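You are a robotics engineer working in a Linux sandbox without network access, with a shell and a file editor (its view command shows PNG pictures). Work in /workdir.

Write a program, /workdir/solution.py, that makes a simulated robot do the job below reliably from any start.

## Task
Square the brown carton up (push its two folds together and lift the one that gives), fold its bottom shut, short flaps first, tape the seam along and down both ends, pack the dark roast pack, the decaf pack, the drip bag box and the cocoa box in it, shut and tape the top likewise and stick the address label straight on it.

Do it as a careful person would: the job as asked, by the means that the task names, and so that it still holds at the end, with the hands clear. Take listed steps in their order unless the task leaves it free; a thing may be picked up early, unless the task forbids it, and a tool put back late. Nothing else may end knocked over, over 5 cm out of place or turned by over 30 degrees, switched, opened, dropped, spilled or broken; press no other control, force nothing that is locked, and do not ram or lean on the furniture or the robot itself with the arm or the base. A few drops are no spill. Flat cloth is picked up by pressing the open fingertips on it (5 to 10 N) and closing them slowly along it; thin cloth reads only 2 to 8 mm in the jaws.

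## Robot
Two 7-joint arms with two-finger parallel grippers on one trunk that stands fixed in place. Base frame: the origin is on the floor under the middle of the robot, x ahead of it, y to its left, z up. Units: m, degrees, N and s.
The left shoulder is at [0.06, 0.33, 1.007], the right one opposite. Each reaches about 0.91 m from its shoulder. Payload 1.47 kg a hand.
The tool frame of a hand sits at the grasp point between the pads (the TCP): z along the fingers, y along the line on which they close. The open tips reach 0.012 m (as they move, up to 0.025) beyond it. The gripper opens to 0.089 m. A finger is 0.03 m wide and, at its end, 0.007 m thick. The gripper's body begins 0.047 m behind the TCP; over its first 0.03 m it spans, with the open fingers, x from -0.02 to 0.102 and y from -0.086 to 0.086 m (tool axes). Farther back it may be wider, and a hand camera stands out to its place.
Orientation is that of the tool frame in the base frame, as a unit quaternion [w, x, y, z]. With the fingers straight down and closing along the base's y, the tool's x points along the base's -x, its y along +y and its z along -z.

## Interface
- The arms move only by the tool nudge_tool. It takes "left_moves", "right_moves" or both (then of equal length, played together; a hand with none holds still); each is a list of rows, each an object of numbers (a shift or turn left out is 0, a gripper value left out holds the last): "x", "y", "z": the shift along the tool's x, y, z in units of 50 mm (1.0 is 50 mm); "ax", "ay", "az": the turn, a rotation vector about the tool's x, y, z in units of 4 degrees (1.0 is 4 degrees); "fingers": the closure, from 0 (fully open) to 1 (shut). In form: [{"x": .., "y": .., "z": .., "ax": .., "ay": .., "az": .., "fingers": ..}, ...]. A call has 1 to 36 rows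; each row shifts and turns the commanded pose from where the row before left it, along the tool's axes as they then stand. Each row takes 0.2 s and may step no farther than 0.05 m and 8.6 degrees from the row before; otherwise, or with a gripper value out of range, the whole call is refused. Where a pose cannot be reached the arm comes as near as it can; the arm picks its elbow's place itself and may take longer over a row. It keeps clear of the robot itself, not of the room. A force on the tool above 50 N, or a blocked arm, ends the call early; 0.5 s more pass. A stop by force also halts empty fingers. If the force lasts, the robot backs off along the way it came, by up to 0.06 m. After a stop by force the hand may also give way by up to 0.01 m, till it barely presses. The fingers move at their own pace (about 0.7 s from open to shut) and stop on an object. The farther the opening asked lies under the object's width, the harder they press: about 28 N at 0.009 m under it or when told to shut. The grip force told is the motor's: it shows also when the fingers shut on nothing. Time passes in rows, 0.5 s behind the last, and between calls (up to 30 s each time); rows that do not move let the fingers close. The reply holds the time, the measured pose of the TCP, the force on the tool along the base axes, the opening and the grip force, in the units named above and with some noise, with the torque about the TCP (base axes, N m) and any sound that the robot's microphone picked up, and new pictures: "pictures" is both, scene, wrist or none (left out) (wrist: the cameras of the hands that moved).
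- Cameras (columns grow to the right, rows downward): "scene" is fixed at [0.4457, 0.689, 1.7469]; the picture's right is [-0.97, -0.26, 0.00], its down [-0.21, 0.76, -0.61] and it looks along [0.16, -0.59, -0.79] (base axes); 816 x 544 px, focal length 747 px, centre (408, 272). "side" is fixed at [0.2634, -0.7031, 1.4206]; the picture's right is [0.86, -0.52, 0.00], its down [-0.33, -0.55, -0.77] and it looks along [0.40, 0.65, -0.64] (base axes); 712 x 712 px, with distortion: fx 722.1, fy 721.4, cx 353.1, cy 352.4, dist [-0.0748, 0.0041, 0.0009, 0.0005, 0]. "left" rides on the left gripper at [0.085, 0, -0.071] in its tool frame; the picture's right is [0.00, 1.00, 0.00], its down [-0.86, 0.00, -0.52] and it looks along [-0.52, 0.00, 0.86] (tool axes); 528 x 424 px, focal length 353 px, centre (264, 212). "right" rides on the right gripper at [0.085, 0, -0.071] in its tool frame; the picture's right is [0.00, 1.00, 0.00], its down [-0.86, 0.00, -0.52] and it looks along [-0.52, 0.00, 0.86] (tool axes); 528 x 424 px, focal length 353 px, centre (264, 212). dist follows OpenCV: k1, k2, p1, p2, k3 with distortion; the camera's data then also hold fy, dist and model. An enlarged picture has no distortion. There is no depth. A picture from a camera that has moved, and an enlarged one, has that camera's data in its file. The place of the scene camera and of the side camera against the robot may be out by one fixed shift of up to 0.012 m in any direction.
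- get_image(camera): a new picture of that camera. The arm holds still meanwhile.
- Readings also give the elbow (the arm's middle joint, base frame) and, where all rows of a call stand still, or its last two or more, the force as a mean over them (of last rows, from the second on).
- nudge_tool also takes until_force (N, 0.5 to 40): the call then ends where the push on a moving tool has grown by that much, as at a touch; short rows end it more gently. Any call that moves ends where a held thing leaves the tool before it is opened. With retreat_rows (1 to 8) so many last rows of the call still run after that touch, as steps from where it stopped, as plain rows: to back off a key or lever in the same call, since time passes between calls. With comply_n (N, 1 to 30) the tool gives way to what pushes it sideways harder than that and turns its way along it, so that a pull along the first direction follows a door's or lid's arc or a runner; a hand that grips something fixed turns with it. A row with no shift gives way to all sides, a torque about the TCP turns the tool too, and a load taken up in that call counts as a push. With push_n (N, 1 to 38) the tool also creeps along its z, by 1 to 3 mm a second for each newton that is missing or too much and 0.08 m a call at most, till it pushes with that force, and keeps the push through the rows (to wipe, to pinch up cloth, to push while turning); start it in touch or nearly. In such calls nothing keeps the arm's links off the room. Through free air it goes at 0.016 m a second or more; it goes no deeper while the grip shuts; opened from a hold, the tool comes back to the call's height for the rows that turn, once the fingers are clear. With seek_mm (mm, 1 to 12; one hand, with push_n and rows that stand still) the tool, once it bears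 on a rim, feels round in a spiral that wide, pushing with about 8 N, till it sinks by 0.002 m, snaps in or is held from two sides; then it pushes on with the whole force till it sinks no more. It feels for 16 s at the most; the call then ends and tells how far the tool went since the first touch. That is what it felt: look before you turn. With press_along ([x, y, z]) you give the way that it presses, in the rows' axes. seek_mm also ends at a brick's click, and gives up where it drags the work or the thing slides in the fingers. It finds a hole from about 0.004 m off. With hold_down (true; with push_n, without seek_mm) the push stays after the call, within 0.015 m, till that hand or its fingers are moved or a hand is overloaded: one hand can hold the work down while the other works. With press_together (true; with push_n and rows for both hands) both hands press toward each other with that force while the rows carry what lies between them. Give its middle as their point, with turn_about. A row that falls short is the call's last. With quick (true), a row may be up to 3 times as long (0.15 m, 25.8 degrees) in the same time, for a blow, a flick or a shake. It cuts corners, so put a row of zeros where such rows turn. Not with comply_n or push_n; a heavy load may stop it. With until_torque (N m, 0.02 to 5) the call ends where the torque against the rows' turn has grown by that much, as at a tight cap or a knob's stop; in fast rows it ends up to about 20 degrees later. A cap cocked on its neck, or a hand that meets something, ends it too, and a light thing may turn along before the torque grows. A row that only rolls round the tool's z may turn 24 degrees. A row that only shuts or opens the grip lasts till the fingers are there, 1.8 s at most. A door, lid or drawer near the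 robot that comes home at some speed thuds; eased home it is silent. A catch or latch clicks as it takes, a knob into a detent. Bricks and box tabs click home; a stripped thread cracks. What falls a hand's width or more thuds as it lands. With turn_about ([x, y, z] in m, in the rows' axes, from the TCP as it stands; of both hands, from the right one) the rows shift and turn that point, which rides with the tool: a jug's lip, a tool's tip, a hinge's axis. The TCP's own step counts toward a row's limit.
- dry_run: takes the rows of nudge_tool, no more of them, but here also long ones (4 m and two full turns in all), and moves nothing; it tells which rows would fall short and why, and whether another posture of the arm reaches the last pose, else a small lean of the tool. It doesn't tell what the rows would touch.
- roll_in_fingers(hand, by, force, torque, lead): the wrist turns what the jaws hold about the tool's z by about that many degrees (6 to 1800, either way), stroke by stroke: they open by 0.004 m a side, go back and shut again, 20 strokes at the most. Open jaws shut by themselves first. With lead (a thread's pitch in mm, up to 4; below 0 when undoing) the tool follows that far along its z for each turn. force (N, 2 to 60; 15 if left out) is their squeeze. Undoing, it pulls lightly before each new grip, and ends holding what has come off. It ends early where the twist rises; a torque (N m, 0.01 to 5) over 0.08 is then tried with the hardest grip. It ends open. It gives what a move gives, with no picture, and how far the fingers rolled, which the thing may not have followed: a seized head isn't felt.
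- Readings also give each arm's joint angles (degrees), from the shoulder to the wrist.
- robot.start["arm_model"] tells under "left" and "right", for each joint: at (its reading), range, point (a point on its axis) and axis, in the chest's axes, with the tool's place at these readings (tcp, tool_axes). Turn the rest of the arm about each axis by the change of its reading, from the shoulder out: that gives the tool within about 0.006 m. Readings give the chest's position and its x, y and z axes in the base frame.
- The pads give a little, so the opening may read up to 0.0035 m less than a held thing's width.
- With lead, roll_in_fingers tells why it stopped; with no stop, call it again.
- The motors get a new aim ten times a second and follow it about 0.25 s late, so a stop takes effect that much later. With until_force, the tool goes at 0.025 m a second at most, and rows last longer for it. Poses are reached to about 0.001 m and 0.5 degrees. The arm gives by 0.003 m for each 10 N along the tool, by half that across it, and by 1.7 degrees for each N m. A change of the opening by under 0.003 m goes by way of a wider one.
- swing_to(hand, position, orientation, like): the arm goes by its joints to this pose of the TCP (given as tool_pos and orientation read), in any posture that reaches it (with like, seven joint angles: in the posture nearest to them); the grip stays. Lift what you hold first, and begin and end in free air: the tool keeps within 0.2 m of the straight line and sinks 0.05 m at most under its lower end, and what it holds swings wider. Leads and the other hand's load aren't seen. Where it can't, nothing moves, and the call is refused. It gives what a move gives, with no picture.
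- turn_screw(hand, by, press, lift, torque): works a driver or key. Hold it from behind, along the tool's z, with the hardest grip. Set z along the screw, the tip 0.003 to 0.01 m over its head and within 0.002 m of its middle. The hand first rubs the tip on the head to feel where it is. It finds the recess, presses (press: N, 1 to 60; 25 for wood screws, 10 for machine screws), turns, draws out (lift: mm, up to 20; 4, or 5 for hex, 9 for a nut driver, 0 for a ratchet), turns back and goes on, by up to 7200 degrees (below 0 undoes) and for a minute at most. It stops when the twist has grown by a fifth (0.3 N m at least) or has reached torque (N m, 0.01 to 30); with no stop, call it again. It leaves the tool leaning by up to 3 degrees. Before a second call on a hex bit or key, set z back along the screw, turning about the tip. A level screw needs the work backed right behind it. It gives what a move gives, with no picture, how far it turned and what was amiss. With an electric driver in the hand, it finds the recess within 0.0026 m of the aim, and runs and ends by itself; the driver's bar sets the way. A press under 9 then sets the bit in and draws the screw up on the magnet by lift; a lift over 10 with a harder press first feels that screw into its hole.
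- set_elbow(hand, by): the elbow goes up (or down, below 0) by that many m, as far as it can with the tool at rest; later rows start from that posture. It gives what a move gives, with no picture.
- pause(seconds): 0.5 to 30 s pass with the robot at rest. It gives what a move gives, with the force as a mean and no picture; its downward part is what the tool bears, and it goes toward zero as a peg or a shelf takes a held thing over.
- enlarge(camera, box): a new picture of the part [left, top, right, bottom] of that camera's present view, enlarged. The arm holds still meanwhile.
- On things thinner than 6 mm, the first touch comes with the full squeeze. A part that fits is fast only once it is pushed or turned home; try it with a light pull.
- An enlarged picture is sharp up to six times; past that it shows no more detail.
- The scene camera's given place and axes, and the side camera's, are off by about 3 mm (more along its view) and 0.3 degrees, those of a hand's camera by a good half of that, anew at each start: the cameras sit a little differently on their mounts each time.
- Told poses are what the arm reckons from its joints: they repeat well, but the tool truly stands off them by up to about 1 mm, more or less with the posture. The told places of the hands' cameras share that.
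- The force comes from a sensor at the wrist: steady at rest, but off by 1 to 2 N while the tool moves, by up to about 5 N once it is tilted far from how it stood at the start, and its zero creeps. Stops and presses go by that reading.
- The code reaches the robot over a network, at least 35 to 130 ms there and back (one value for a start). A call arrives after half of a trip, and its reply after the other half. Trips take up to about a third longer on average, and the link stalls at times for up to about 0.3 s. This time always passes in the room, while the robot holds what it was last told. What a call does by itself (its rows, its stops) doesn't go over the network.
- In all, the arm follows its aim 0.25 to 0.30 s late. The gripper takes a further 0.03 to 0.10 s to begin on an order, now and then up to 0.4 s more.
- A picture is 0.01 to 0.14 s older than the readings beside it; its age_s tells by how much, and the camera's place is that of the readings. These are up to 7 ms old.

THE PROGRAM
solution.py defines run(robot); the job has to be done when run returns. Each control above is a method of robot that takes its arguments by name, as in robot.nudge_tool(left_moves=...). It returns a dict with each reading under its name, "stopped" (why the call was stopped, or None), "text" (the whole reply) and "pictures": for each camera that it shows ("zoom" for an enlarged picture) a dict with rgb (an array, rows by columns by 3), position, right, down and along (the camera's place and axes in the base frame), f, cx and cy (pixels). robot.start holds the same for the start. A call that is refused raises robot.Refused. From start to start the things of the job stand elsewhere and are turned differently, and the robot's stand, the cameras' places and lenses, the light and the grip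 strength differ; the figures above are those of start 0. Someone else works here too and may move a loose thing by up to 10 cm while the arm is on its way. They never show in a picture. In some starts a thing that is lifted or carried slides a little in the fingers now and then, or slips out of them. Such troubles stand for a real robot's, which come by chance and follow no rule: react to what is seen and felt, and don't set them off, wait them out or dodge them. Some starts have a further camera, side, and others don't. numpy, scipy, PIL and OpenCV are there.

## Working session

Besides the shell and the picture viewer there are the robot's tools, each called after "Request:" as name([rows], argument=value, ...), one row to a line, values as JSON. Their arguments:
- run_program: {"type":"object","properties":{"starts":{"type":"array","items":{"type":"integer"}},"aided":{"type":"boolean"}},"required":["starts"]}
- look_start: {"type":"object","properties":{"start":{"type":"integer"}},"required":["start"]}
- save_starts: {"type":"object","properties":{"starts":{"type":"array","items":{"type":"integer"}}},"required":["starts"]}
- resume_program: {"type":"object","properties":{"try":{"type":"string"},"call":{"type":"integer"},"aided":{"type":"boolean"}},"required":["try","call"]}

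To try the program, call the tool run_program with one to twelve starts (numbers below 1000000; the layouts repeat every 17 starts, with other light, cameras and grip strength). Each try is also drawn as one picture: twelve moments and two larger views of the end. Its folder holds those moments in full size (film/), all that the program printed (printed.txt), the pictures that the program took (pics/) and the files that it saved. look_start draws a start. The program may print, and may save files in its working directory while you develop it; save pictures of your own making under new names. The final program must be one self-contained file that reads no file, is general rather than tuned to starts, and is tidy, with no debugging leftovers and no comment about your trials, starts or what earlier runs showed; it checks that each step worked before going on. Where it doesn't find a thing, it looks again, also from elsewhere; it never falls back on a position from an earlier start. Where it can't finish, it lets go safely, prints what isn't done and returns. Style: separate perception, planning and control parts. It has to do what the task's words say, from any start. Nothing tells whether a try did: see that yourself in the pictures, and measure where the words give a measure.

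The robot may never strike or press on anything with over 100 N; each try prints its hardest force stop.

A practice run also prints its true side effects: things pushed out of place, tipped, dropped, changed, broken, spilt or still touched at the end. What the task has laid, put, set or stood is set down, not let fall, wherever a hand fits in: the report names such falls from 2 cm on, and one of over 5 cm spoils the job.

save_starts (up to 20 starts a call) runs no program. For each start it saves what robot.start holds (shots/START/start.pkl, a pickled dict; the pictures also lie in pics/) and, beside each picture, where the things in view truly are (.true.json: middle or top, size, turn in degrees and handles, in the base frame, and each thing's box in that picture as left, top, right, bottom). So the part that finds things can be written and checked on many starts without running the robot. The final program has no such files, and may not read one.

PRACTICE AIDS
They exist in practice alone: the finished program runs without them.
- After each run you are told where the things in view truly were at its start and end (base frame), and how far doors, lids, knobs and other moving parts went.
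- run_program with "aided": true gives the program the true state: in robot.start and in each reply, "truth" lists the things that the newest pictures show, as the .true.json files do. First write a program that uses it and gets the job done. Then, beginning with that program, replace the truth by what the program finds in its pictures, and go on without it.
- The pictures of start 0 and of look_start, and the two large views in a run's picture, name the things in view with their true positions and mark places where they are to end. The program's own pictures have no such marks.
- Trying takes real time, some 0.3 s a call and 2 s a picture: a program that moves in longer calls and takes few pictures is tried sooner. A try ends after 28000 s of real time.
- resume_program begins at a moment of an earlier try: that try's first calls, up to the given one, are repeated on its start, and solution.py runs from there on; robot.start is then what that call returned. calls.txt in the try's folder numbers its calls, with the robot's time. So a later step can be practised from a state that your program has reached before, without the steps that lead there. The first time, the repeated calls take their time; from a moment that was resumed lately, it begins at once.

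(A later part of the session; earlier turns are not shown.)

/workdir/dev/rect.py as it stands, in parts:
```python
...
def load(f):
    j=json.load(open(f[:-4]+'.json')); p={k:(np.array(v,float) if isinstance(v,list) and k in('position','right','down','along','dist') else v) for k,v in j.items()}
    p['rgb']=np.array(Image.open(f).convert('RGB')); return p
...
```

```bash
cd /workdir; ls dev runs | head -100
```

```text
dev:
base.py
e1.py
e10.py
e11.py
e12.py
e13.py
e2.py
e3.py
e4.py
e5.py
e6.py
e7.py
e8.py
e9.py
grid.py
kin.py
lay.py
lib2.py
m.py
off.py
rect.py

runs:
002_start0
003_start0
004_start7
005_start7
006_start7
007_start7
008_start7
009_start7
010_start7
011_start7
012_start7
013_start7
014_start7
015_start7
016_start7
017_start7
018_start7
019_start7
020_start7
021_start7
022_start7
023_start7
024_start7
025_start7
026_start7
027_start7
028_start7
```

```bash
cd /workdir/dev; cat base.py lib2.py e11.py e12.py e13.py
```

```text
import math, time, json
import numpy as np
import cv2
from scipy.spatial.transform import Rotation as Rot
np.set_printoptions(precision=4,suppress=True,linewidth=200)
def unit(v):
    v=np.asarray(v,float); return v/np.linalg.norm(v)
def frame(z,y=None,x=None):
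    z=unit(z)
    if y is not None:
        y=np.asarray(y,float); y=unit(y-z*(y@z)); x=np.cross(y,z)
    else:
        x=np.asarray(x,float); x=unit(x-z*(x@z)); y=np.cross(z,x)
    return np.column_stack([x,y,z])
def quat_R(q): return Rot.from_quat([q[1],q[2],q[3],q[0]]).as_matrix()
def R_quat(R):
    q=Rot.from_matrix(R).as_quat(); return [float(q[3]),float(q[0]),float(q[1]),float(q[2])]
def rot(axis,deg): return Rot.from_rotvec(unit(axis)*math.radians(deg)).as_matrix()
def ang(A,B): return math.degrees(Rot.from_matrix(A.T@B).magnitude())
def cs(a): return math.cos(math.radians(a))
def sn(a): return math.sin(math.radians(a))
X,Y,Z=np.eye(3)
DOWN=frame(-Z,y=Y)
HANDS=('left','right')
def look(c,t,up=Z):
    a=unit(np.array(t)-c); d=-unit(up-a*(a@up)); r=np.cross(d,a)
    C=np.column_stack([r,d,a]); T=np.array([[0,1,0],[-.855,0,-.519],[-.519,0,.855]]).T
    R=Rot.from_matrix(C@T.T).as_matrix()
    return np.array(c)-R@np.array([.085,0,-.071]),R
def fm(v,n): return '['+' '.join('%.*f'%(n,x) for x in v)+']'
class Rob:
    def __init__(s,robot):
        s.r=robot; s.last=robot.start; s.cmd={h:s.pose(h) for h in HANDS}; s.T={}; s.note(robot.start); s.t0=time.time(); s.K=KK()
    def note(s,r):
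        for t in r.get('truth',[]): s.T[t['name'].replace('brown carton ','')]=dict(t,clock=r.get('clock'))
    def pose(s,h): return np.array(s.last[h+'_tool_pos']),quat_R(s.last[h+'_orientation'])
    def sync(s,h=None):
        for k in ([h] if h else HANDS): s.cmd[k]=s.pose(k)
    def F(s,h): return np.array(s.last[h+'_wrist_force'])
    def path(s,step=0.03,turn=7,f=None,say=True,**kw):
        """left=[(p,R),..], right=[...] equal length"""
        P={h:[s.cmd[h]]+[(np.array(p,float),R) for p,R in kw.pop(h)] for h in HANDS if h in kw}
        m=len(next(iter(P.values()))); rows={h:[] for h in P}; ends={h:[] for h in P}
        for k in range(1,m):
            n=max(1,*[max(math.ceil(np.linalg.norm(P[h][k][0]-P[h][k-1][0])/step-1e-6),math.ceil(ang(P[h][k][1],P[h][k-1][1])/turn-1e-6)) for h in P])
            for h in P:
                (p0,R0),(p,R)=P[h][k-1],P[h][k]; rv=Rot.from_matrix(R0.T@R).as_rotvec()
                for i in range(n):
                    Ri=R0@Rot.from_rotvec(rv*i/n).as_matrix(); d=Ri.T@(p-p0)/n/0.05; a=np.degrees(rv)/n/4
                    rows[h].append(dict(zip(('x','y','z','ax','ay','az'),map(float,[*d,*a]))))
                    ends[h].append((p0+(p-p0)*(i+1)/n,R0@Rot.from_rotvec(rv*(i+1)/n).as_matrix()))
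        for h in P:
            if f and h in f: rows[h][0]['fingers']=float(f[h])
        N=len(rows[h]); pics=kw.pop('pictures',None)
        for i in range(0,N,36):
            a=dict(kw)
            if pics and i+36>=N: a['pictures']=pics
            s.last=s.r.nudge_tool(**{h+'_moves':rows[h][i:i+36] for h in P},**a); s.note(s.last)
            for h in P: s.cmd[h]=ends[h][min(N,i+36)-1]
            odd=[k for k in s.last if 'reach' in k or 'sound' in k or 'heard' in k]
            for k in odd: print('  !!',k[:12],s.last[k])
            if s.last['stopped']: print('  !!',s.last['stopped'][:90])
            if s.last['stopped'] or any('reach' in k for k in odd):
                for h in P: s.sync(h)
                break
        if say: s.say(list(P))
        return s.last
    showq=False
    def say(s,hs=HANDS,q=False):
        print('t%.1f/%.0f '%(s.last['clock'],time.time()-s.t0)+' | '.join('%s %s e%s %.1f F%s w%.1f%s'%(h[0],fm(s.pose(h)[0]*1000,0),fm((s.pose(h)[0]-s.cmd[h][0])*1000,1),ang(s.pose(h)[1],s.cmd[h][1]),fm(s.F(h),1),s.last[h+'_width']*1000,' q'+fm(s.last[h+'_joint angles'],0) if q or s.showq else '') for h in hs))
    def go(s,h,p,R=None,f=None,**kw):
        return s.path(**{h:[(p,s.cmd[h][1] if R is None else R)]},f=None if f is None else {h:f},**kw)
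    def by(s,h,d,**kw): return s.go(h,s.cmd[h][0]+np.array(d),**kw)
    def grip(s,h,f): 
        s.last=s.r.nudge_tool(**{h+'_moves':[dict(fingers=float(f))]}); s.note(s.last); s.say([h])
    def swing(s,h,p,R,like=None):
        if like is None: like=s.K[h].best(np.array(p,float),R)
        kw=dict(like=[float(v) for v in like])
        s.last=s.r.swing_to(hand=h,position=[float(v) for v in p],orientation=R_quat(R),**kw); s.cmd[h]=(np.array(p,float),R)
        if s.last['stopped']: print('  !! stopped',s.last['stopped']); s.sync(h)
        s.say([h],True)
    def see(s,cam='scene'):
        r=s.r.get_image(camera=cam); s.note(r); return r
    def zoom(s,cam,p,w,pic=None):
        pic=pic or s.r.start['pictures'][cam]
        d=np.array(p)-pic['position']; z=d@pic['along']; u=pic['cx']+pic['f']*(d@pic['right'])/z; v=pic['cy']+pic['f']*(d@pic['down'])/z; r=w*pic['f']/z
        H,W=pic['rgb'].shape[:2]
        r=s.r.enlarge(camera=cam,box=[int(max(0,u-r)),int(max(0,v-r*H/W)),int(min(W,u+r)),int(min(H,v+r*H/W))]); s.note(r); return r
    def carton(s):
        c=s.T['brown carton']; now=max(t['clock'] or 0 for t in s.T.values())
        print('   carton',c['centre'],c['yaw'],c['tilt'],c['clock'],' '.join('%s=%.1f'%(''.join(w[0] for w in n.replace('back','k').split()[:2]),t['now']) for n,t in sorted(s.T.items()) if 'now' in t and t['clock']==now))
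def KK(): return {h:Kin(m,np.array([0,0,1.007])) for h,m in {'left': {'at': [85.31, -33.4, -49.12, 118.4, -24.73, 85.51, -136.59], 'range': [[-175.0, 175.0], [-116.0, 118.0], [-175.0, 175.0], [-3.0, 181.0], [-175.0, 175.0], [-95.0, 178.0], [-175.0, 175.0]], 'point': [[0.06, 0.33, 0.0], [0.06, 0.33, 0.0], [0.0468, 0.4908, 0.2446], [0.0887, 0.4654, 0.2635], [0.3629, 0.2502, 0.3063], [0.3629, 0.2502, 0.3063], [0.418, 0.1981, 0.2091]], 'axis': [[0.0, 0.0, -1.0], [0.9966, 0.0818, 0.0], [0.0451, -0.5487, -0.8348], [0.6007, 0.6826, -0.4162], [-0.7236, 0.6856, 0.0801], [0.6878, 0.7259, 0.0008], [0.0008, -0.0018, 1.0]], 'slides': [False, False, False, False, False, False, False], 'tcp': [0.4179, 0.1984, 0.0593], 'tool_axes': [[-1.0, 0.0009, 0.0008], [0.0009, 1.0, 0.0018], [-0.0008, 0.0018, -1.0]]}, 'right': {'at': [30.23, -3.72, 0.25, 116.73, 0.04, 66.96, -149.51], 'range': [[-175.0, 175.0], [-116.0, 118.0], [-175.0, 175.0], [-3.0, 181.0], [-175.0, 175.0], [-95.0, 178.0], [-175.0, 175.0]], 'point': [[0.06, -0.33, 0.0], [0.06, -0.33, 0.0], [0.0436, -0.3396, 0.2924], [0.0887, -0.313, 0.2958], [0.3865, -0.1377, 0.2332], [0.3865, -0.1377, 0.2332], [0.4521, -0.0991, 0.1363]], 'axis': [[0.0, 0.0, 1.0], [-0.5035, 0.864, 0.0], [-0.056, -0.0326, 0.9979], [-0.5073, 0.8618, -0.0003], [0.7933, 0.4668, -0.3909], [-0.5071, 0.8619, 0.0003], [0.0003, 0.0005, -1.0]], 'slides': [False, False, False, False, False, False, False], 'tcp': [0.4521, -0.0991, -0.0135], 'tool_axes': [[-1.0, 0.0003, -0.0003], [0.0003, 1.0, 0.0005], [0.0003, 0.0005, -1.0]]}}.items()}
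def mix(A,B,t): return A@Rot.from_rotvec(np.clip(t,0,1)*Rot.from_matrix(A.T@B).as_rotvec()).as_matrix()
def leaning(az,t,x):
    """fingers down, wrist displaced toward azimuth az by t deg; x = camera side"""
    a=np.array([cs(az),sn(az),0]); return rot(np.cross(Z,a),t)@frame(-Z,x=x)
def on_edge(H,d,a,R,up=0,out=0,press=1):
    e=Z*cs(a)+d*sn(a); n=Z*sn(a)-d*cs(a); q=np.array([0,-0.006*np.clip(R[2,1]/0.1,-1,1),.0245])
    K=H+0.095*e+0.0035*n*min(1,0.5+a/10)-e*np.interp(a,[50,95],[0,0.006])
    return K+Z*(up-press*np.interp(a,[0,20,45,90],[.007,.007,.0035,.0023]))-R@q+d*(np.interp(a,[0,5,25],[0,.0015,0])-out),R
def square(b):
    c=b.T['brown carton']; u=np.array([cs(c['yaw']),sn(c['yaw']),0]); v=np.cross(Z,u)
    c0=np.array(c['centre']); c0[2]=0.74; A=c0-0.11*u; B=c0+0.11*u; C=B+0.19*u
    def L(p,t=12): R=frame(-Z*cs(t)+u*sn(t),y=u); return p-R@np.array([0,0.006,0.0245]),R
    def Rr(p,t=12): R=frame(-Z*cs(t)-u*sn(t),y=u); return p-R@np.array([0,-0.006,0.0245]),R
    def both(pl,pr,**kw): b.path(left=[L(pl)],right=[Rr(pr)],**kw)
    b.swing('right',[0.45,-0.3,1.05],Rr(C)[1]); b.swing('left',[0.45,0.3,1.05],L(A)[1])
    both(A-0.02*u+0.15*Z,C+0.02*u+0.15*Z,f=dict(left=1,right=1),say=False)
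    both(A-0.01*u+0.02*Z,C+0.01*u+0.02*Z,say=False)
    zl=0.0032; zr=0.010
    both(A-0.01*u+zl*Z,C+0.01*u+zr*Z,step=0.005,say=False)
    both(A+0.022*u+zl*Z,C-0.022*u+zr*Z,step=0.002,say=False)
    def at(a):
        N=np.interp(a,[0,6,20,80,95],[24,24,8,8,4]); T=np.interp(a,[0,20],[0,1.5]); H=N*cs(a)+T*sn(a); V=max(0,N*sn(a)-T*cs(a))*min(1,a/20); s=-u*np.interp(a,[30,90],[0,0.10])
        return L(s+B+(-0.22*cs(a)+H/1100)*u+(zl+0.22*sn(a)-V/3300)*Z,np.interp(a,[20,90],[12,45])), Rr(s+C-max(0,H)/1100*u+(zr+np.interp(a,[20,80],[0,0.002]))*Z,np.interp(a,[20,80],[12,42]))
    def arc(a0,a1):
        P=[at(a) for a in np.linspace(a0,a1,1+math.ceil(abs(a1-a0)/(1 if a1<=10 else 2.5)))[1:]]
        b.path(left=[p[0] for p in P],right=[p[1] for p in P]); b.carton()
    arc(0,10); arc(10,96)
    B=B-0.10*u
    b.path(right=[(b.cmd['right'][0]+d,b.cmd['right'][1]) for d in (0.03*u+0.01*Z,0.1*u+0.1*Z,0.2*u+0.2*Z)],step=0.02,pictures='scene'); b.carton()
    def M(a,r,off=0,t=45):
        R=frame(-Z*cs(t)+u*sn(t),y=u); n=-sn(a)*u-cs(a)*Z
        return B-r*cs(a)*u+(zl+r*sn(a))*Z+off*n-R@np.array([0,0.006,0.0245]),R
    b.path(left=[M(a,r) for a,r in ((98,.221),(101,.222),(104,.222),(107,.222),(110,.222))]); b.carton()
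    b.path(left=[M(a,r,o) for a,r,o in ((113,.222,.002),(115,.219,.004),(117,.214,.004),(119,.208,.004),(121,.203,.004),(124,.2,.004))]); b.carton()
    b.path(left=[M(a,.2,.004) for a in (127,130,133)]); b.carton()
    b.path(left=[M(a,.2,.004) for a in (134,135)]); b.carton()
    b.path(left=[M(a,.2,.004) for a in np.linspace(135,100,12)[1:]]); b.carton()
    b.path(left=[M(a,.2,.004) for a in np.linspace(100,80,8)[1:]]); b.carton()
    b.path(left=[M(a,.2,.004) for a in np.linspace(80,55,8)[1:]]); b.see(); b.carton()
    print({k:v['centre'] for k,v in b.T.items() if 'wall' in k})
def run(robot):
    b=Rob(robot); square(b)
def run(robot):
    b=Rob(robot); c=np.array([0.65,-0.0097,0.8535]); b.showq=True
    def hands(c,Rc,gap,o=np.array([-0.02,0,0.05])):
        return {h:(c+Rc@(o+s*(0.0985+gap)*Y),Rc@frame(-s*Y,x=Z)) for h,s in (('left',1),('right',-1))}
    def go(L,**kw): b.path(left=[l['left'] for l in L],right=[l['right'] for l in L],**kw)
    I=np.eye(3)
    go([hands(c+0.08*Z,I,0.10),hands(c,I,0.04)],f=dict(left=0.5,right=0.5))
    g=0.024
    while g>0.005:
        go([hands(c,I,g)],step=0.004); 
        if b.F('left')[1]-b.F('right')[1]>18: break
        g-=0.002
    print('gap',g); b.see(); b.carton()
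    c1=np.array([0.615,-0.0097,0.74+0.151])
    L=[]
    for t in np.linspace(0,90,19):
        p=c+(c1-c)*min(1,t/60); p[2]=0.74+0.151*sn(t)+0.1135*cs(t)+0.015; L.append(hands(p,rot(Y,t),g))
    go(L,step=0.01,turn=4); b.see(); b.carton(); b.showq=False
    for dz in (8,5,3,2,1,0,-1,-2):
        go([hands(c1+dz/1000*Z,rot(Y,90),g)],step=0.003)
    go([hands(c1,rot(Y,90),g+0.006),hands(c1,rot(Y,90),g+0.03)],step=0.003); go([hands(c1+0.05*Z,rot(Y,90),0.1)],pictures='both'); b.carton()
    print({k:v['centre'] for k,v in b.T.items() if 'wall' in k})
def run(robot):
    b=Rob(robot); c=np.array([0.615,-0.01,0.891]); b.showq=False
    H=c+0.052*Z-0.11*X; R=leaning(-90,12,X)
    b.path(right=[([0.55,-0.22,1.1],R),on_edge(H,X,0,R,0.04),on_edge(H,X,0,R,0.012)],f=dict(right=1),say=False)
    b.path(right=[on_edge(H,X,0,R)],step=0.003)
    def near(a,**k): return on_edge(H,X,a,leaning(-90,np.interp(a,[30,80],[12,4]),X),**k)
    for a0,a1 in ((0,30),(30,100)):
        b.path(right=[near(a) for a in np.arange(a0,a1+.1,5)[1:]]); b.carton()
    b.path(right=[near(a,press=0,up=(100-a)*0.0002) for a in np.arange(100,45,-8)],say=False); b.by('right',0.04*Z,say=False); b.carton()
    H=c+0.052*Z+0.11*X
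    def far(a,**k):
        az=np.interp(a,[35,80],[-135,-90]); return on_edge(H,-X,a,leaning(az,np.interp(a,[20,80],[28,4]),[cs(az+90),sn(az+90),0]),**k)
    b.path(right=[far(0,up=0.03,out=-0.05),far(0,up=0.03),far(0,up=0.012)],say=False)
    b.path(right=[far(0)],step=0.003)
    for a0,a1 in ((0,30),(30,60),(60,100)):
        b.path(right=[far(a) for a in np.arange(a0,a1+.1,5)[1:]]); b.carton()
    b.path(right=[on_edge(H,-X,a,far(100)[1],press=0,up=(100-a)*0.0002) for a in np.arange(100,45,-8)],say=False); b.carton()
    R=frame(-Z,x=-Y); b.showq=True
    b.path(right=[(c+[0,0.01,0.175],leaning(180,10,X)),(c+[0,0.025,0.17],R)],f=dict(right=0),pictures='scene'); b.carton(); b.showq=False
    for z in (0.06,0.02,0.0,-0.005):
        b.go('right',c+[0,0.025,z+0.01],R,step=0.008); b.carton()
    robot.pause(seconds=20)
    b.go('right',c+[0,0.025,0.15],R,step=0.012,pictures='scene'); b.carton()
```

View /workdir/start0/pics/000_scene.png

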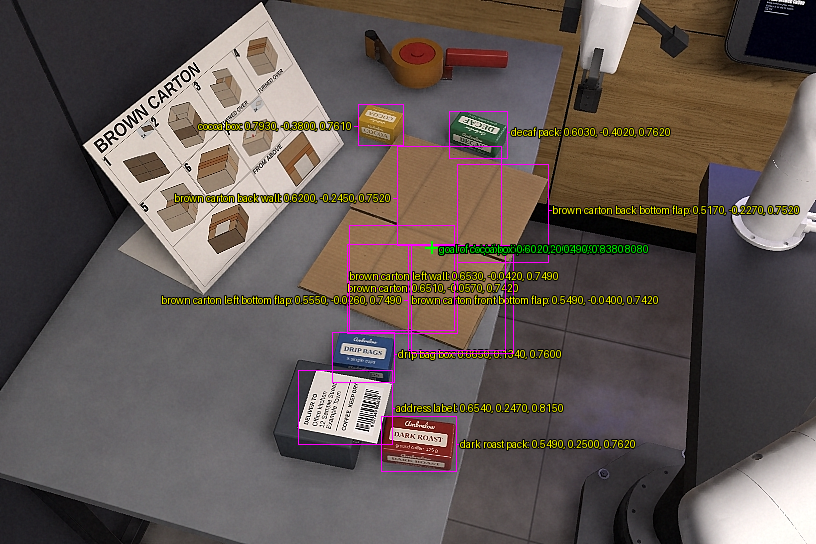

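```bash
cd /workdir/dev; cat e8.py e9.py kin.py rect.py m.py; ls ../runs/028_start7/pics ../runs/028_start7/; ls ../shots/7 ../shots/7/pics
```

```text
def run(robot):
    b=Rob(robot)
    for f in (0.80,0.85,0.9,0.95,0.98,0.995,1):
        b.last=robot.nudge_tool(right_moves=[dict(fingers=f),{}]); print(f,b.last['right_width'],b.last['right_finger_force'])
    b.last=robot.nudge_tool(right_moves=[dict(fingers=0.98),{}])
    p=b.cmd['right'][0]
    b.go('right',p+0.02*Z,step=0.005); b.go('right',p+0.15*Z,step=0.02,pictures='wrist'); print(b.T['red tape gun'],b.last['right_wrist_torque'],b.last['right_finger_force'])
def run(robot):
    b=Rob(robot)
    for dz in (4,4,5):
        b.by('right',[0,0,-dz/1000],step=0.002); 
        b.by('right',[-0.015,0,0],step=0.004); print(b.last['right_wrist_torque']); b.by('right',[-0.015,0,0],step=0.004); print(b.last['right_wrist_torque']); b.see('left')
    b.by('right',[0,0,0.04],step=0.004); print(b.last['right_wrist_torque']); b.see('left')
    print(b.T['red tape gun'],[k for k in b.T][16:])
class Kin:
    """Forward and inverse kinematics of one arm from the told model."""
    def __init__(s,m,chest):
        s.at=np.radians(m['at']); s.lo,s.hi=np.radians(np.array(m['range'])).T
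        s.pt=np.array(m['point'])+chest; s.ax=np.array([unit(a) for a in m['axis']])
        s.tcp=np.array(m['tcp'])+chest; s.R0=Rot.from_matrix(np.array(m['tool_axes']).T).as_matrix()
        s.K=[np.array([[0,-a[2],a[1]],[a[2],0,-a[0]],[-a[1],a[0],0]]) for a in s.ax]; s.K2=[k@k for k in s.K]
    def chain(s,q):
        R=np.eye(3); t=np.zeros(3); P=np.empty((7,3)); A=np.empty((7,3)); d=q-s.at
        for i in range(7):
            P[i]=R@s.pt[i]+t; A[i]=R@s.ax[i]
            R=R@(np.eye(3)+math.sin(d[i])*s.K[i]+(1-math.cos(d[i]))*s.K2[i]); t=P[i]-R@s.pt[i]
        return R@s.tcp+t,R@s.R0,P,A
    def ik(s,p,R,q,it=60,margin=math.radians(2)):
        q=np.array(q,float)
        for _ in range(it):
            pp,RR,P,A=s.chain(q)
            e=np.r_[p-pp,0.3*Rot.from_matrix(R@RR.T).as_rotvec()]
            n=np.linalg.norm(e)
            if n<2e-4: break
            J=np.vstack([np.cross(A,pp-P).T,0.3*A.T])
            for _ in range(3):
                dq=J.T@np.linalg.solve(J@J.T+(1e-4+0.05*n*n)*np.eye(6),e)
                bad=((q<=s.lo+margin)&(dq<0))|((q>=s.hi-margin)&(dq>0))
                if not bad.any(): break
                J[:,bad]=0
            q=np.clip(q+dq*min(1,0.4/max(1e-9,np.abs(dq).max())),s.lo+margin,s.hi-margin)
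        return q,n
    def all(s,p,R,n=40,seed=0):
        g=np.random.default_rng(seed); out=[]
        for _ in range(n):
            q,e=s.ik(p,R,g.uniform(s.lo,s.hi)*0.7)
            if e<1e-3: out.append(q)
        return out
    def best(s,p,R,seed=None,pref=None):
        """posture near the natural one"""
        pref=np.radians([0,20,0,100,0,60,0]) if pref is None else np.radians(pref); w=np.array([.5,.5,1,.1,.3,.3,.15])
        best=None
        seeds=[np.radians(seed)] if seed is not None else [np.radians([a,20,0,100,j5,j6,j7]) for a in (10,) for j5,j6 in((0,60),(70,70),(-70,70),(0,-30)) for j7 in(-90,0,90)]
        for q in seeds:
            q,e=s.ik(p,R,q)
            if e>1e-3: continue
            for _ in range(25):
                pp,RR,P,A=s.chain(q); J=np.vstack([np.cross(A,pp-P).T,0.3*A.T]); n=np.linalg.svd(J)[2][-1]
                t=-(n@(w*(q-pref)))/(n@(w*n))
                if abs(t)<0.01: break
                q2,e2=s.ik(p,R,q+n*np.clip(t*0.6,-.2,.2))
                if e2>1e-3: break
                q=q2
            c=w@(q-pref)**2
            if best is None or c<best[0]: best=(c,q)
        return None if best is None else np.degrees(best[1])
import json,numpy as np,cv2,math
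from PIL import Image
def load(f):
    j=json.load(open(f[:-4]+'.json')); p={k:(np.array(v,float) if isinstance(v,list) and k in('position','right','down','along','dist') else v) for k,v in j.items()}
    p['rgb']=np.array(Image.open(f).convert('RGB')); return p
def proj(p,P):
    d=np.asarray(P,float)-p['position']; z=d@p['along']
    return np.stack([p['cx']+p['f']*(d@p['right'])/z,p['cy']+p['f']*(d@p['down'])/z],-1)
def rect(p,o,a,b,ra,rb,res=0.0004,grid=0.01):
    """plane through o; a = picture right, b = picture up"""
    A=np.arange(ra[0],ra[1],res); B=np.arange(rb[1],rb[0],-res)
    P=np.array(o)+A[None,:,None]*np.array(a)+B[:,None,None]*np.array(b)
    uv=proj(p,P).astype(np.float32)-0.5
    im=cv2.remap(p['rgb'],uv[...,0],uv[...,1],cv2.INTER_CUBIC)
    im=(255*(im/255.)**0.7).astype(np.uint8)
    if grid:
        for k in range(math.ceil(ra[0]/grid),int(ra[1]/grid)+1):
            x=int((k*grid-ra[0])/res)
            for l in range(math.ceil(rb[0]/grid),int(rb[1]/grid)+1):
                y=int((rb[1]-l*grid)/res); cv2.circle(im,(x,y),1,(0,255,255) if k%5==0 or l%5==0 else (255,255,255),-1)
            if k%2==0: cv2.putText(im,'%d'%round(k*grid*1000),(x-12,12),0,0.38,(255,255,0),1)
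        for l in range(math.ceil(rb[0]/grid),int(rb[1]/grid)+1):
            if l%2==0: cv2.putText(im,'%d'%round(l*grid*1000),(2,int((rb[1]-l*grid)/res)+4),0,0.38,(255,255,0),1)
    return im
import sys
from PIL import Image, ImageDraw
# usage: m.py out cols width files...
out,cols,w=sys.argv[1],int(sys.argv[2]),int(sys.argv[3]); fs=sys.argv[4:]
ims=[Image.open(f).convert('RGB') for f in fs]
ims=[i.resize((w,int(i.height*w/i.width)),Image.LANCZOS) for i in ims]
h=max(i.height for i in ims); rows=(len(ims)+cols-1)//cols
W=Image.new('RGB',(w*cols,h*rows))
for k,i in enumerate(ims):
    ImageDraw.Draw(i).text((3,3),fs[k].split('/')[-1],fill=(255,255,0))
    W.paste(i,((k%cols)*w,(k//cols)*h))
W.save(out)
../runs/028_start7/:
calls.txt
film
film.png
pics
printed.txt
solution.py

../runs/028_start7/pics:
051_left.json
051_left.png
051_right.json
051_right.png
051_scene.json
051_scene.png
068_scene.json
068_scene.png
076_scene.json
076_scene.png
../shots/7:
pics
start.pkl

../shots/7/pics:
000_left.json
000_left.png
000_left.true.json
000_right.json
000_right.png
000_right.true.json
000_scene.json
000_scene.png
000_scene.true.json
000_side.json
000_side.png
000_side.true.json
```

```bash
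cd /workdir; tail -12 runs/028_start7/calls.txt | cut -c1-200; tail -30 runs/028_start7/printed.txt | cut -c1-220; cat dev/e6.py dev/e7.py | head -60; python3 -c "
import json
for t in json.load(open('shots/7/pics/000_scene.true.json')): print(t)
" | cut -c1-330
```

```text
45 107.8 s nudge_tool
46 109.6 s nudge_tool
47 111.4 s nudge_tool
48 113.6 s nudge_tool
49 116.5 s nudge_tool
50 120.2 s nudge_tool
51 123.4 s nudge_tool
52 125.0 s nudge_tool
53 126.2 s nudge_tool
54 127.0 s nudge_tool
55 147.6 s pause
56 150.8 s nudge_tool
t95.3/8 r [506 -8 1063] e[2.4 0.7 7.0] 0.5 F[-0.2 -0.2 7.9] w0.0
t97.1/12 r [550 -8 1052] e[0.8 0.7 5.7] 0.3 F[-0.8 -0.3 6.5] w0.0
   carton [0.615, 0.088, 0.891] -180.0 90 97.1 kb=-0.0 kw=90.5 fb=0.0 ft=0.2 lb=0.0 lw=89.5 rb=28.7 rt=0.1 rw=89.5
t100.5/17 r [594 -7 955] e[1.1 0.5 1.3] 0.3 F[0.3 -0.4 2.7] w0.0
   carton [0.611, 0.088, 0.891] -179.0 90 100.5 kb=-0.0 kw=91.3 fb=0.0 ft=0.3 lb=0.0 lw=88.7 rb=100.1 rt=0.1 rw=88.7
   carton [0.611, 0.088, 0.891] -179.0 90 103.7 kb=-0.0 kw=91.5 fb=0.0 ft=0.4 lb=0.0 lt=0.0 lw=88.5 rb=50.7 rw=88.5
t107.8/28 r [724 -14 1062] e[1.5 0.2 6.8] 0.7 F[-0.3 0.3 5.3] w0.0
t109.6/30 r [679 -13 1052] e[1.9 -0.2 5.6] 0.8 F[1.0 0.3 5.2] w0.0
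   carton [0.61, 0.087, 0.891] -179.0 90 109.6 kb=-0.0 kw=91.3 fb=0.0 ft=0.1 lb=27.6 lt=0.0 lw=88.7 rb=50.7 rw=88.7
t111.4/33 r [646 -8 1019] e[0.3 0.9 4.2] 0.3 F[-1.9 0.0 4.5] w0.0
   carton [0.609, 0.086, 0.891] -179.0 90 111.4 kb=-0.0 kw=90.9 fb=0.0 ft=0.1 lb=58.3 lt=0.0 lw=89.1 rb=50.7 rw=89.1
t113.6/36 r [638 -7 956] e[1.0 0.8 2.9] 0.4 F[-0.9 0.8 3.2] w0.0
   carton [0.61, 0.083, 0.891] -179.0 90 113.6 kb=-0.0 kw=90.8 fb=0.0 ft=-0.1 lb=100.7 lt=0.0 lw=89.2 rb=50.7 rw=89.2
   carton [0.61, 0.083, 0.891] -179.0 90 116.5 kb=-0.0 kw=90.8 fb=0.0 ft=0.2 lb=53.1 lt=0.0 lw=89.2 rb=50.7 rw=89.2
  !! right hand o row 15 (row 15: the arm is stretched; short by 0.003 m and 7.0 degrees)
t120.2/47 r [614 13 1062] e[0.0 0.0 0.0] 0.0 F[0.0 0.4 0.4] w88.8 q[35 54 -17 19 14 107 112]
   carton [0.61, 0.083, 0.891] -179.0 90 120.2 kb=-0.0 kw=90.8 fb=0.0 ft=0.2 lb=53.1 lt=0.0 lw=89.2 rb=50.7 rw=89.2
t123.4/53 r [616 16 963] e[0.5 0.5 1.8] 0.6 F[-0.1 0.2 4.7] w89.9
   carton [0.61, 0.084, 0.891] -180.0 90 123.4 kb=-0.0 kw=90.8 fb=0.0 ft=0.6 lb=83.7 lt=0.0 lw=89.2 rb=85.4 rw=89.2
t125.0/55 r [616 16 925] e[1.2 0.6 4.2] 0.7 F[-0.3 0.1 7.1] w89.2
   carton [0.61, 0.084, 0.891] -180.0 90 125.0 kb=-0.0 kw=90.8 fb=0.0 ft=0.7 lb=119.4 lt=0.0 lw=89.2 rb=115.5 rw=89.2
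t126.2/57 r [617 15 905] e[1.7 0.1 3.6] 0.7 F[-0.8 0.3 5.9] w89.2
   carton [0.61, 0.084, 0.891] -180.0 90 126.2 kb=-0.0 kw=90.8 fb=0.0 ft=0.7 lb=132.8 lt=0.0 lw=89.2 rb=128.2 rw=89.2
t127.0/59 r [616 15 899] e[1.1 0.4 2.6] 0.7 F[-0.7 0.3 5.7] w89.2
   carton [0.61, 0.084, 0.891] -180.0 90 127.0 kb=-0.0 kw=90.8 fb=0.0 ft=0.7 lb=136.8 lt=0.0 lw=89.2 rb=131.3 rw=89.2
t150.8/97 r [616 15 1040] e[0.8 0.1 -0.7] 0.4 F[-0.1 0.0 -0.5] w88.8
   carton [0.611, 0.084, 0.891] -179.0 90 150.8 kb=-0.0 kw=90.8 fb=0.0 ft=0.7 lb=84.0 lt=0.0 lw=89.2 rb=80.3 rw=89.2
def run(robot):
    b=Rob(robot); b.see(); u=-Y; zl=0.0032
    b.path(left=[(b.cmd['left'][0]-0.04*u,b.cmd['left'][1])],right=[(b.cmd['right'][0]-0.04*u,b.cmd['right'][1])],step=0.008); b.carton()
    t=b.T['left wall']; c=np.array(b.T['brown carton']['centre']); a=t['now']; B=c+0.11*cs(a)*u; B[2]=0.74; print('B',B,a)
    def L(a,r,t=45,off=0):
        R=frame(-Z*cs(t)+u*sn(t),y=u); n=-sn(a)*u+cs(a)*-Z
        return B-r*cs(a)*u+(zl+r*sn(a))*Z+n*off-R@np.array([0,0.006,0.0245]),R
    b.path(left=[L(a,.218) for a in (94,97,100,103,106)]); b.carton()
    b.by('right',0.03*u+0.01*Z,step=0.005,say=False); b.by('right',0.1*u+0.1*Z,say=False);b.by('right',0.2*u+0.1*Z,say=False); b.see(); b.carton()
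    def P(a): return L(a,np.interp(a,[105,125],[.218,.195]),np.interp(a,[130,170],[45,20]),np.interp(a,[105,125,150],[0,0.004,0.012]))
    last=106
    for top in (150,165,176):
        b.path(left=[P(a) for a in np.linspace(last,top,20)],step=0.02); b.see(); b.carton()
        for a1 in (130,115,100,85,70):
            b.path(left=[L(a,.195,np.interp(a,[130,170],[45,20]),0.008) for a in np.linspace(top,a1,10)],step=0.02,say=a1>100); b.carton(); top=a1
        b.see(); last=70
def run(robot):
    b=Rob(robot)
    R=frame(-Z,y=-Y)
    b.swing('right',[0.45,-0.4,1.05],R)
    p,R=look(np.array([0.679,-0.435,1.06]),[0.679,-0.435,0.76],up=X); b.go('right',p,R); b.see('right'); print(b.T['red tape gun'])
    for x in (0.81,0.69,0.57):
        p,R=look(np.array([x-.03,-0.435,1.0]),[x,-0.435,0.76],up=X); b.go('right',p,R); b.see('right')
time_s
things
```

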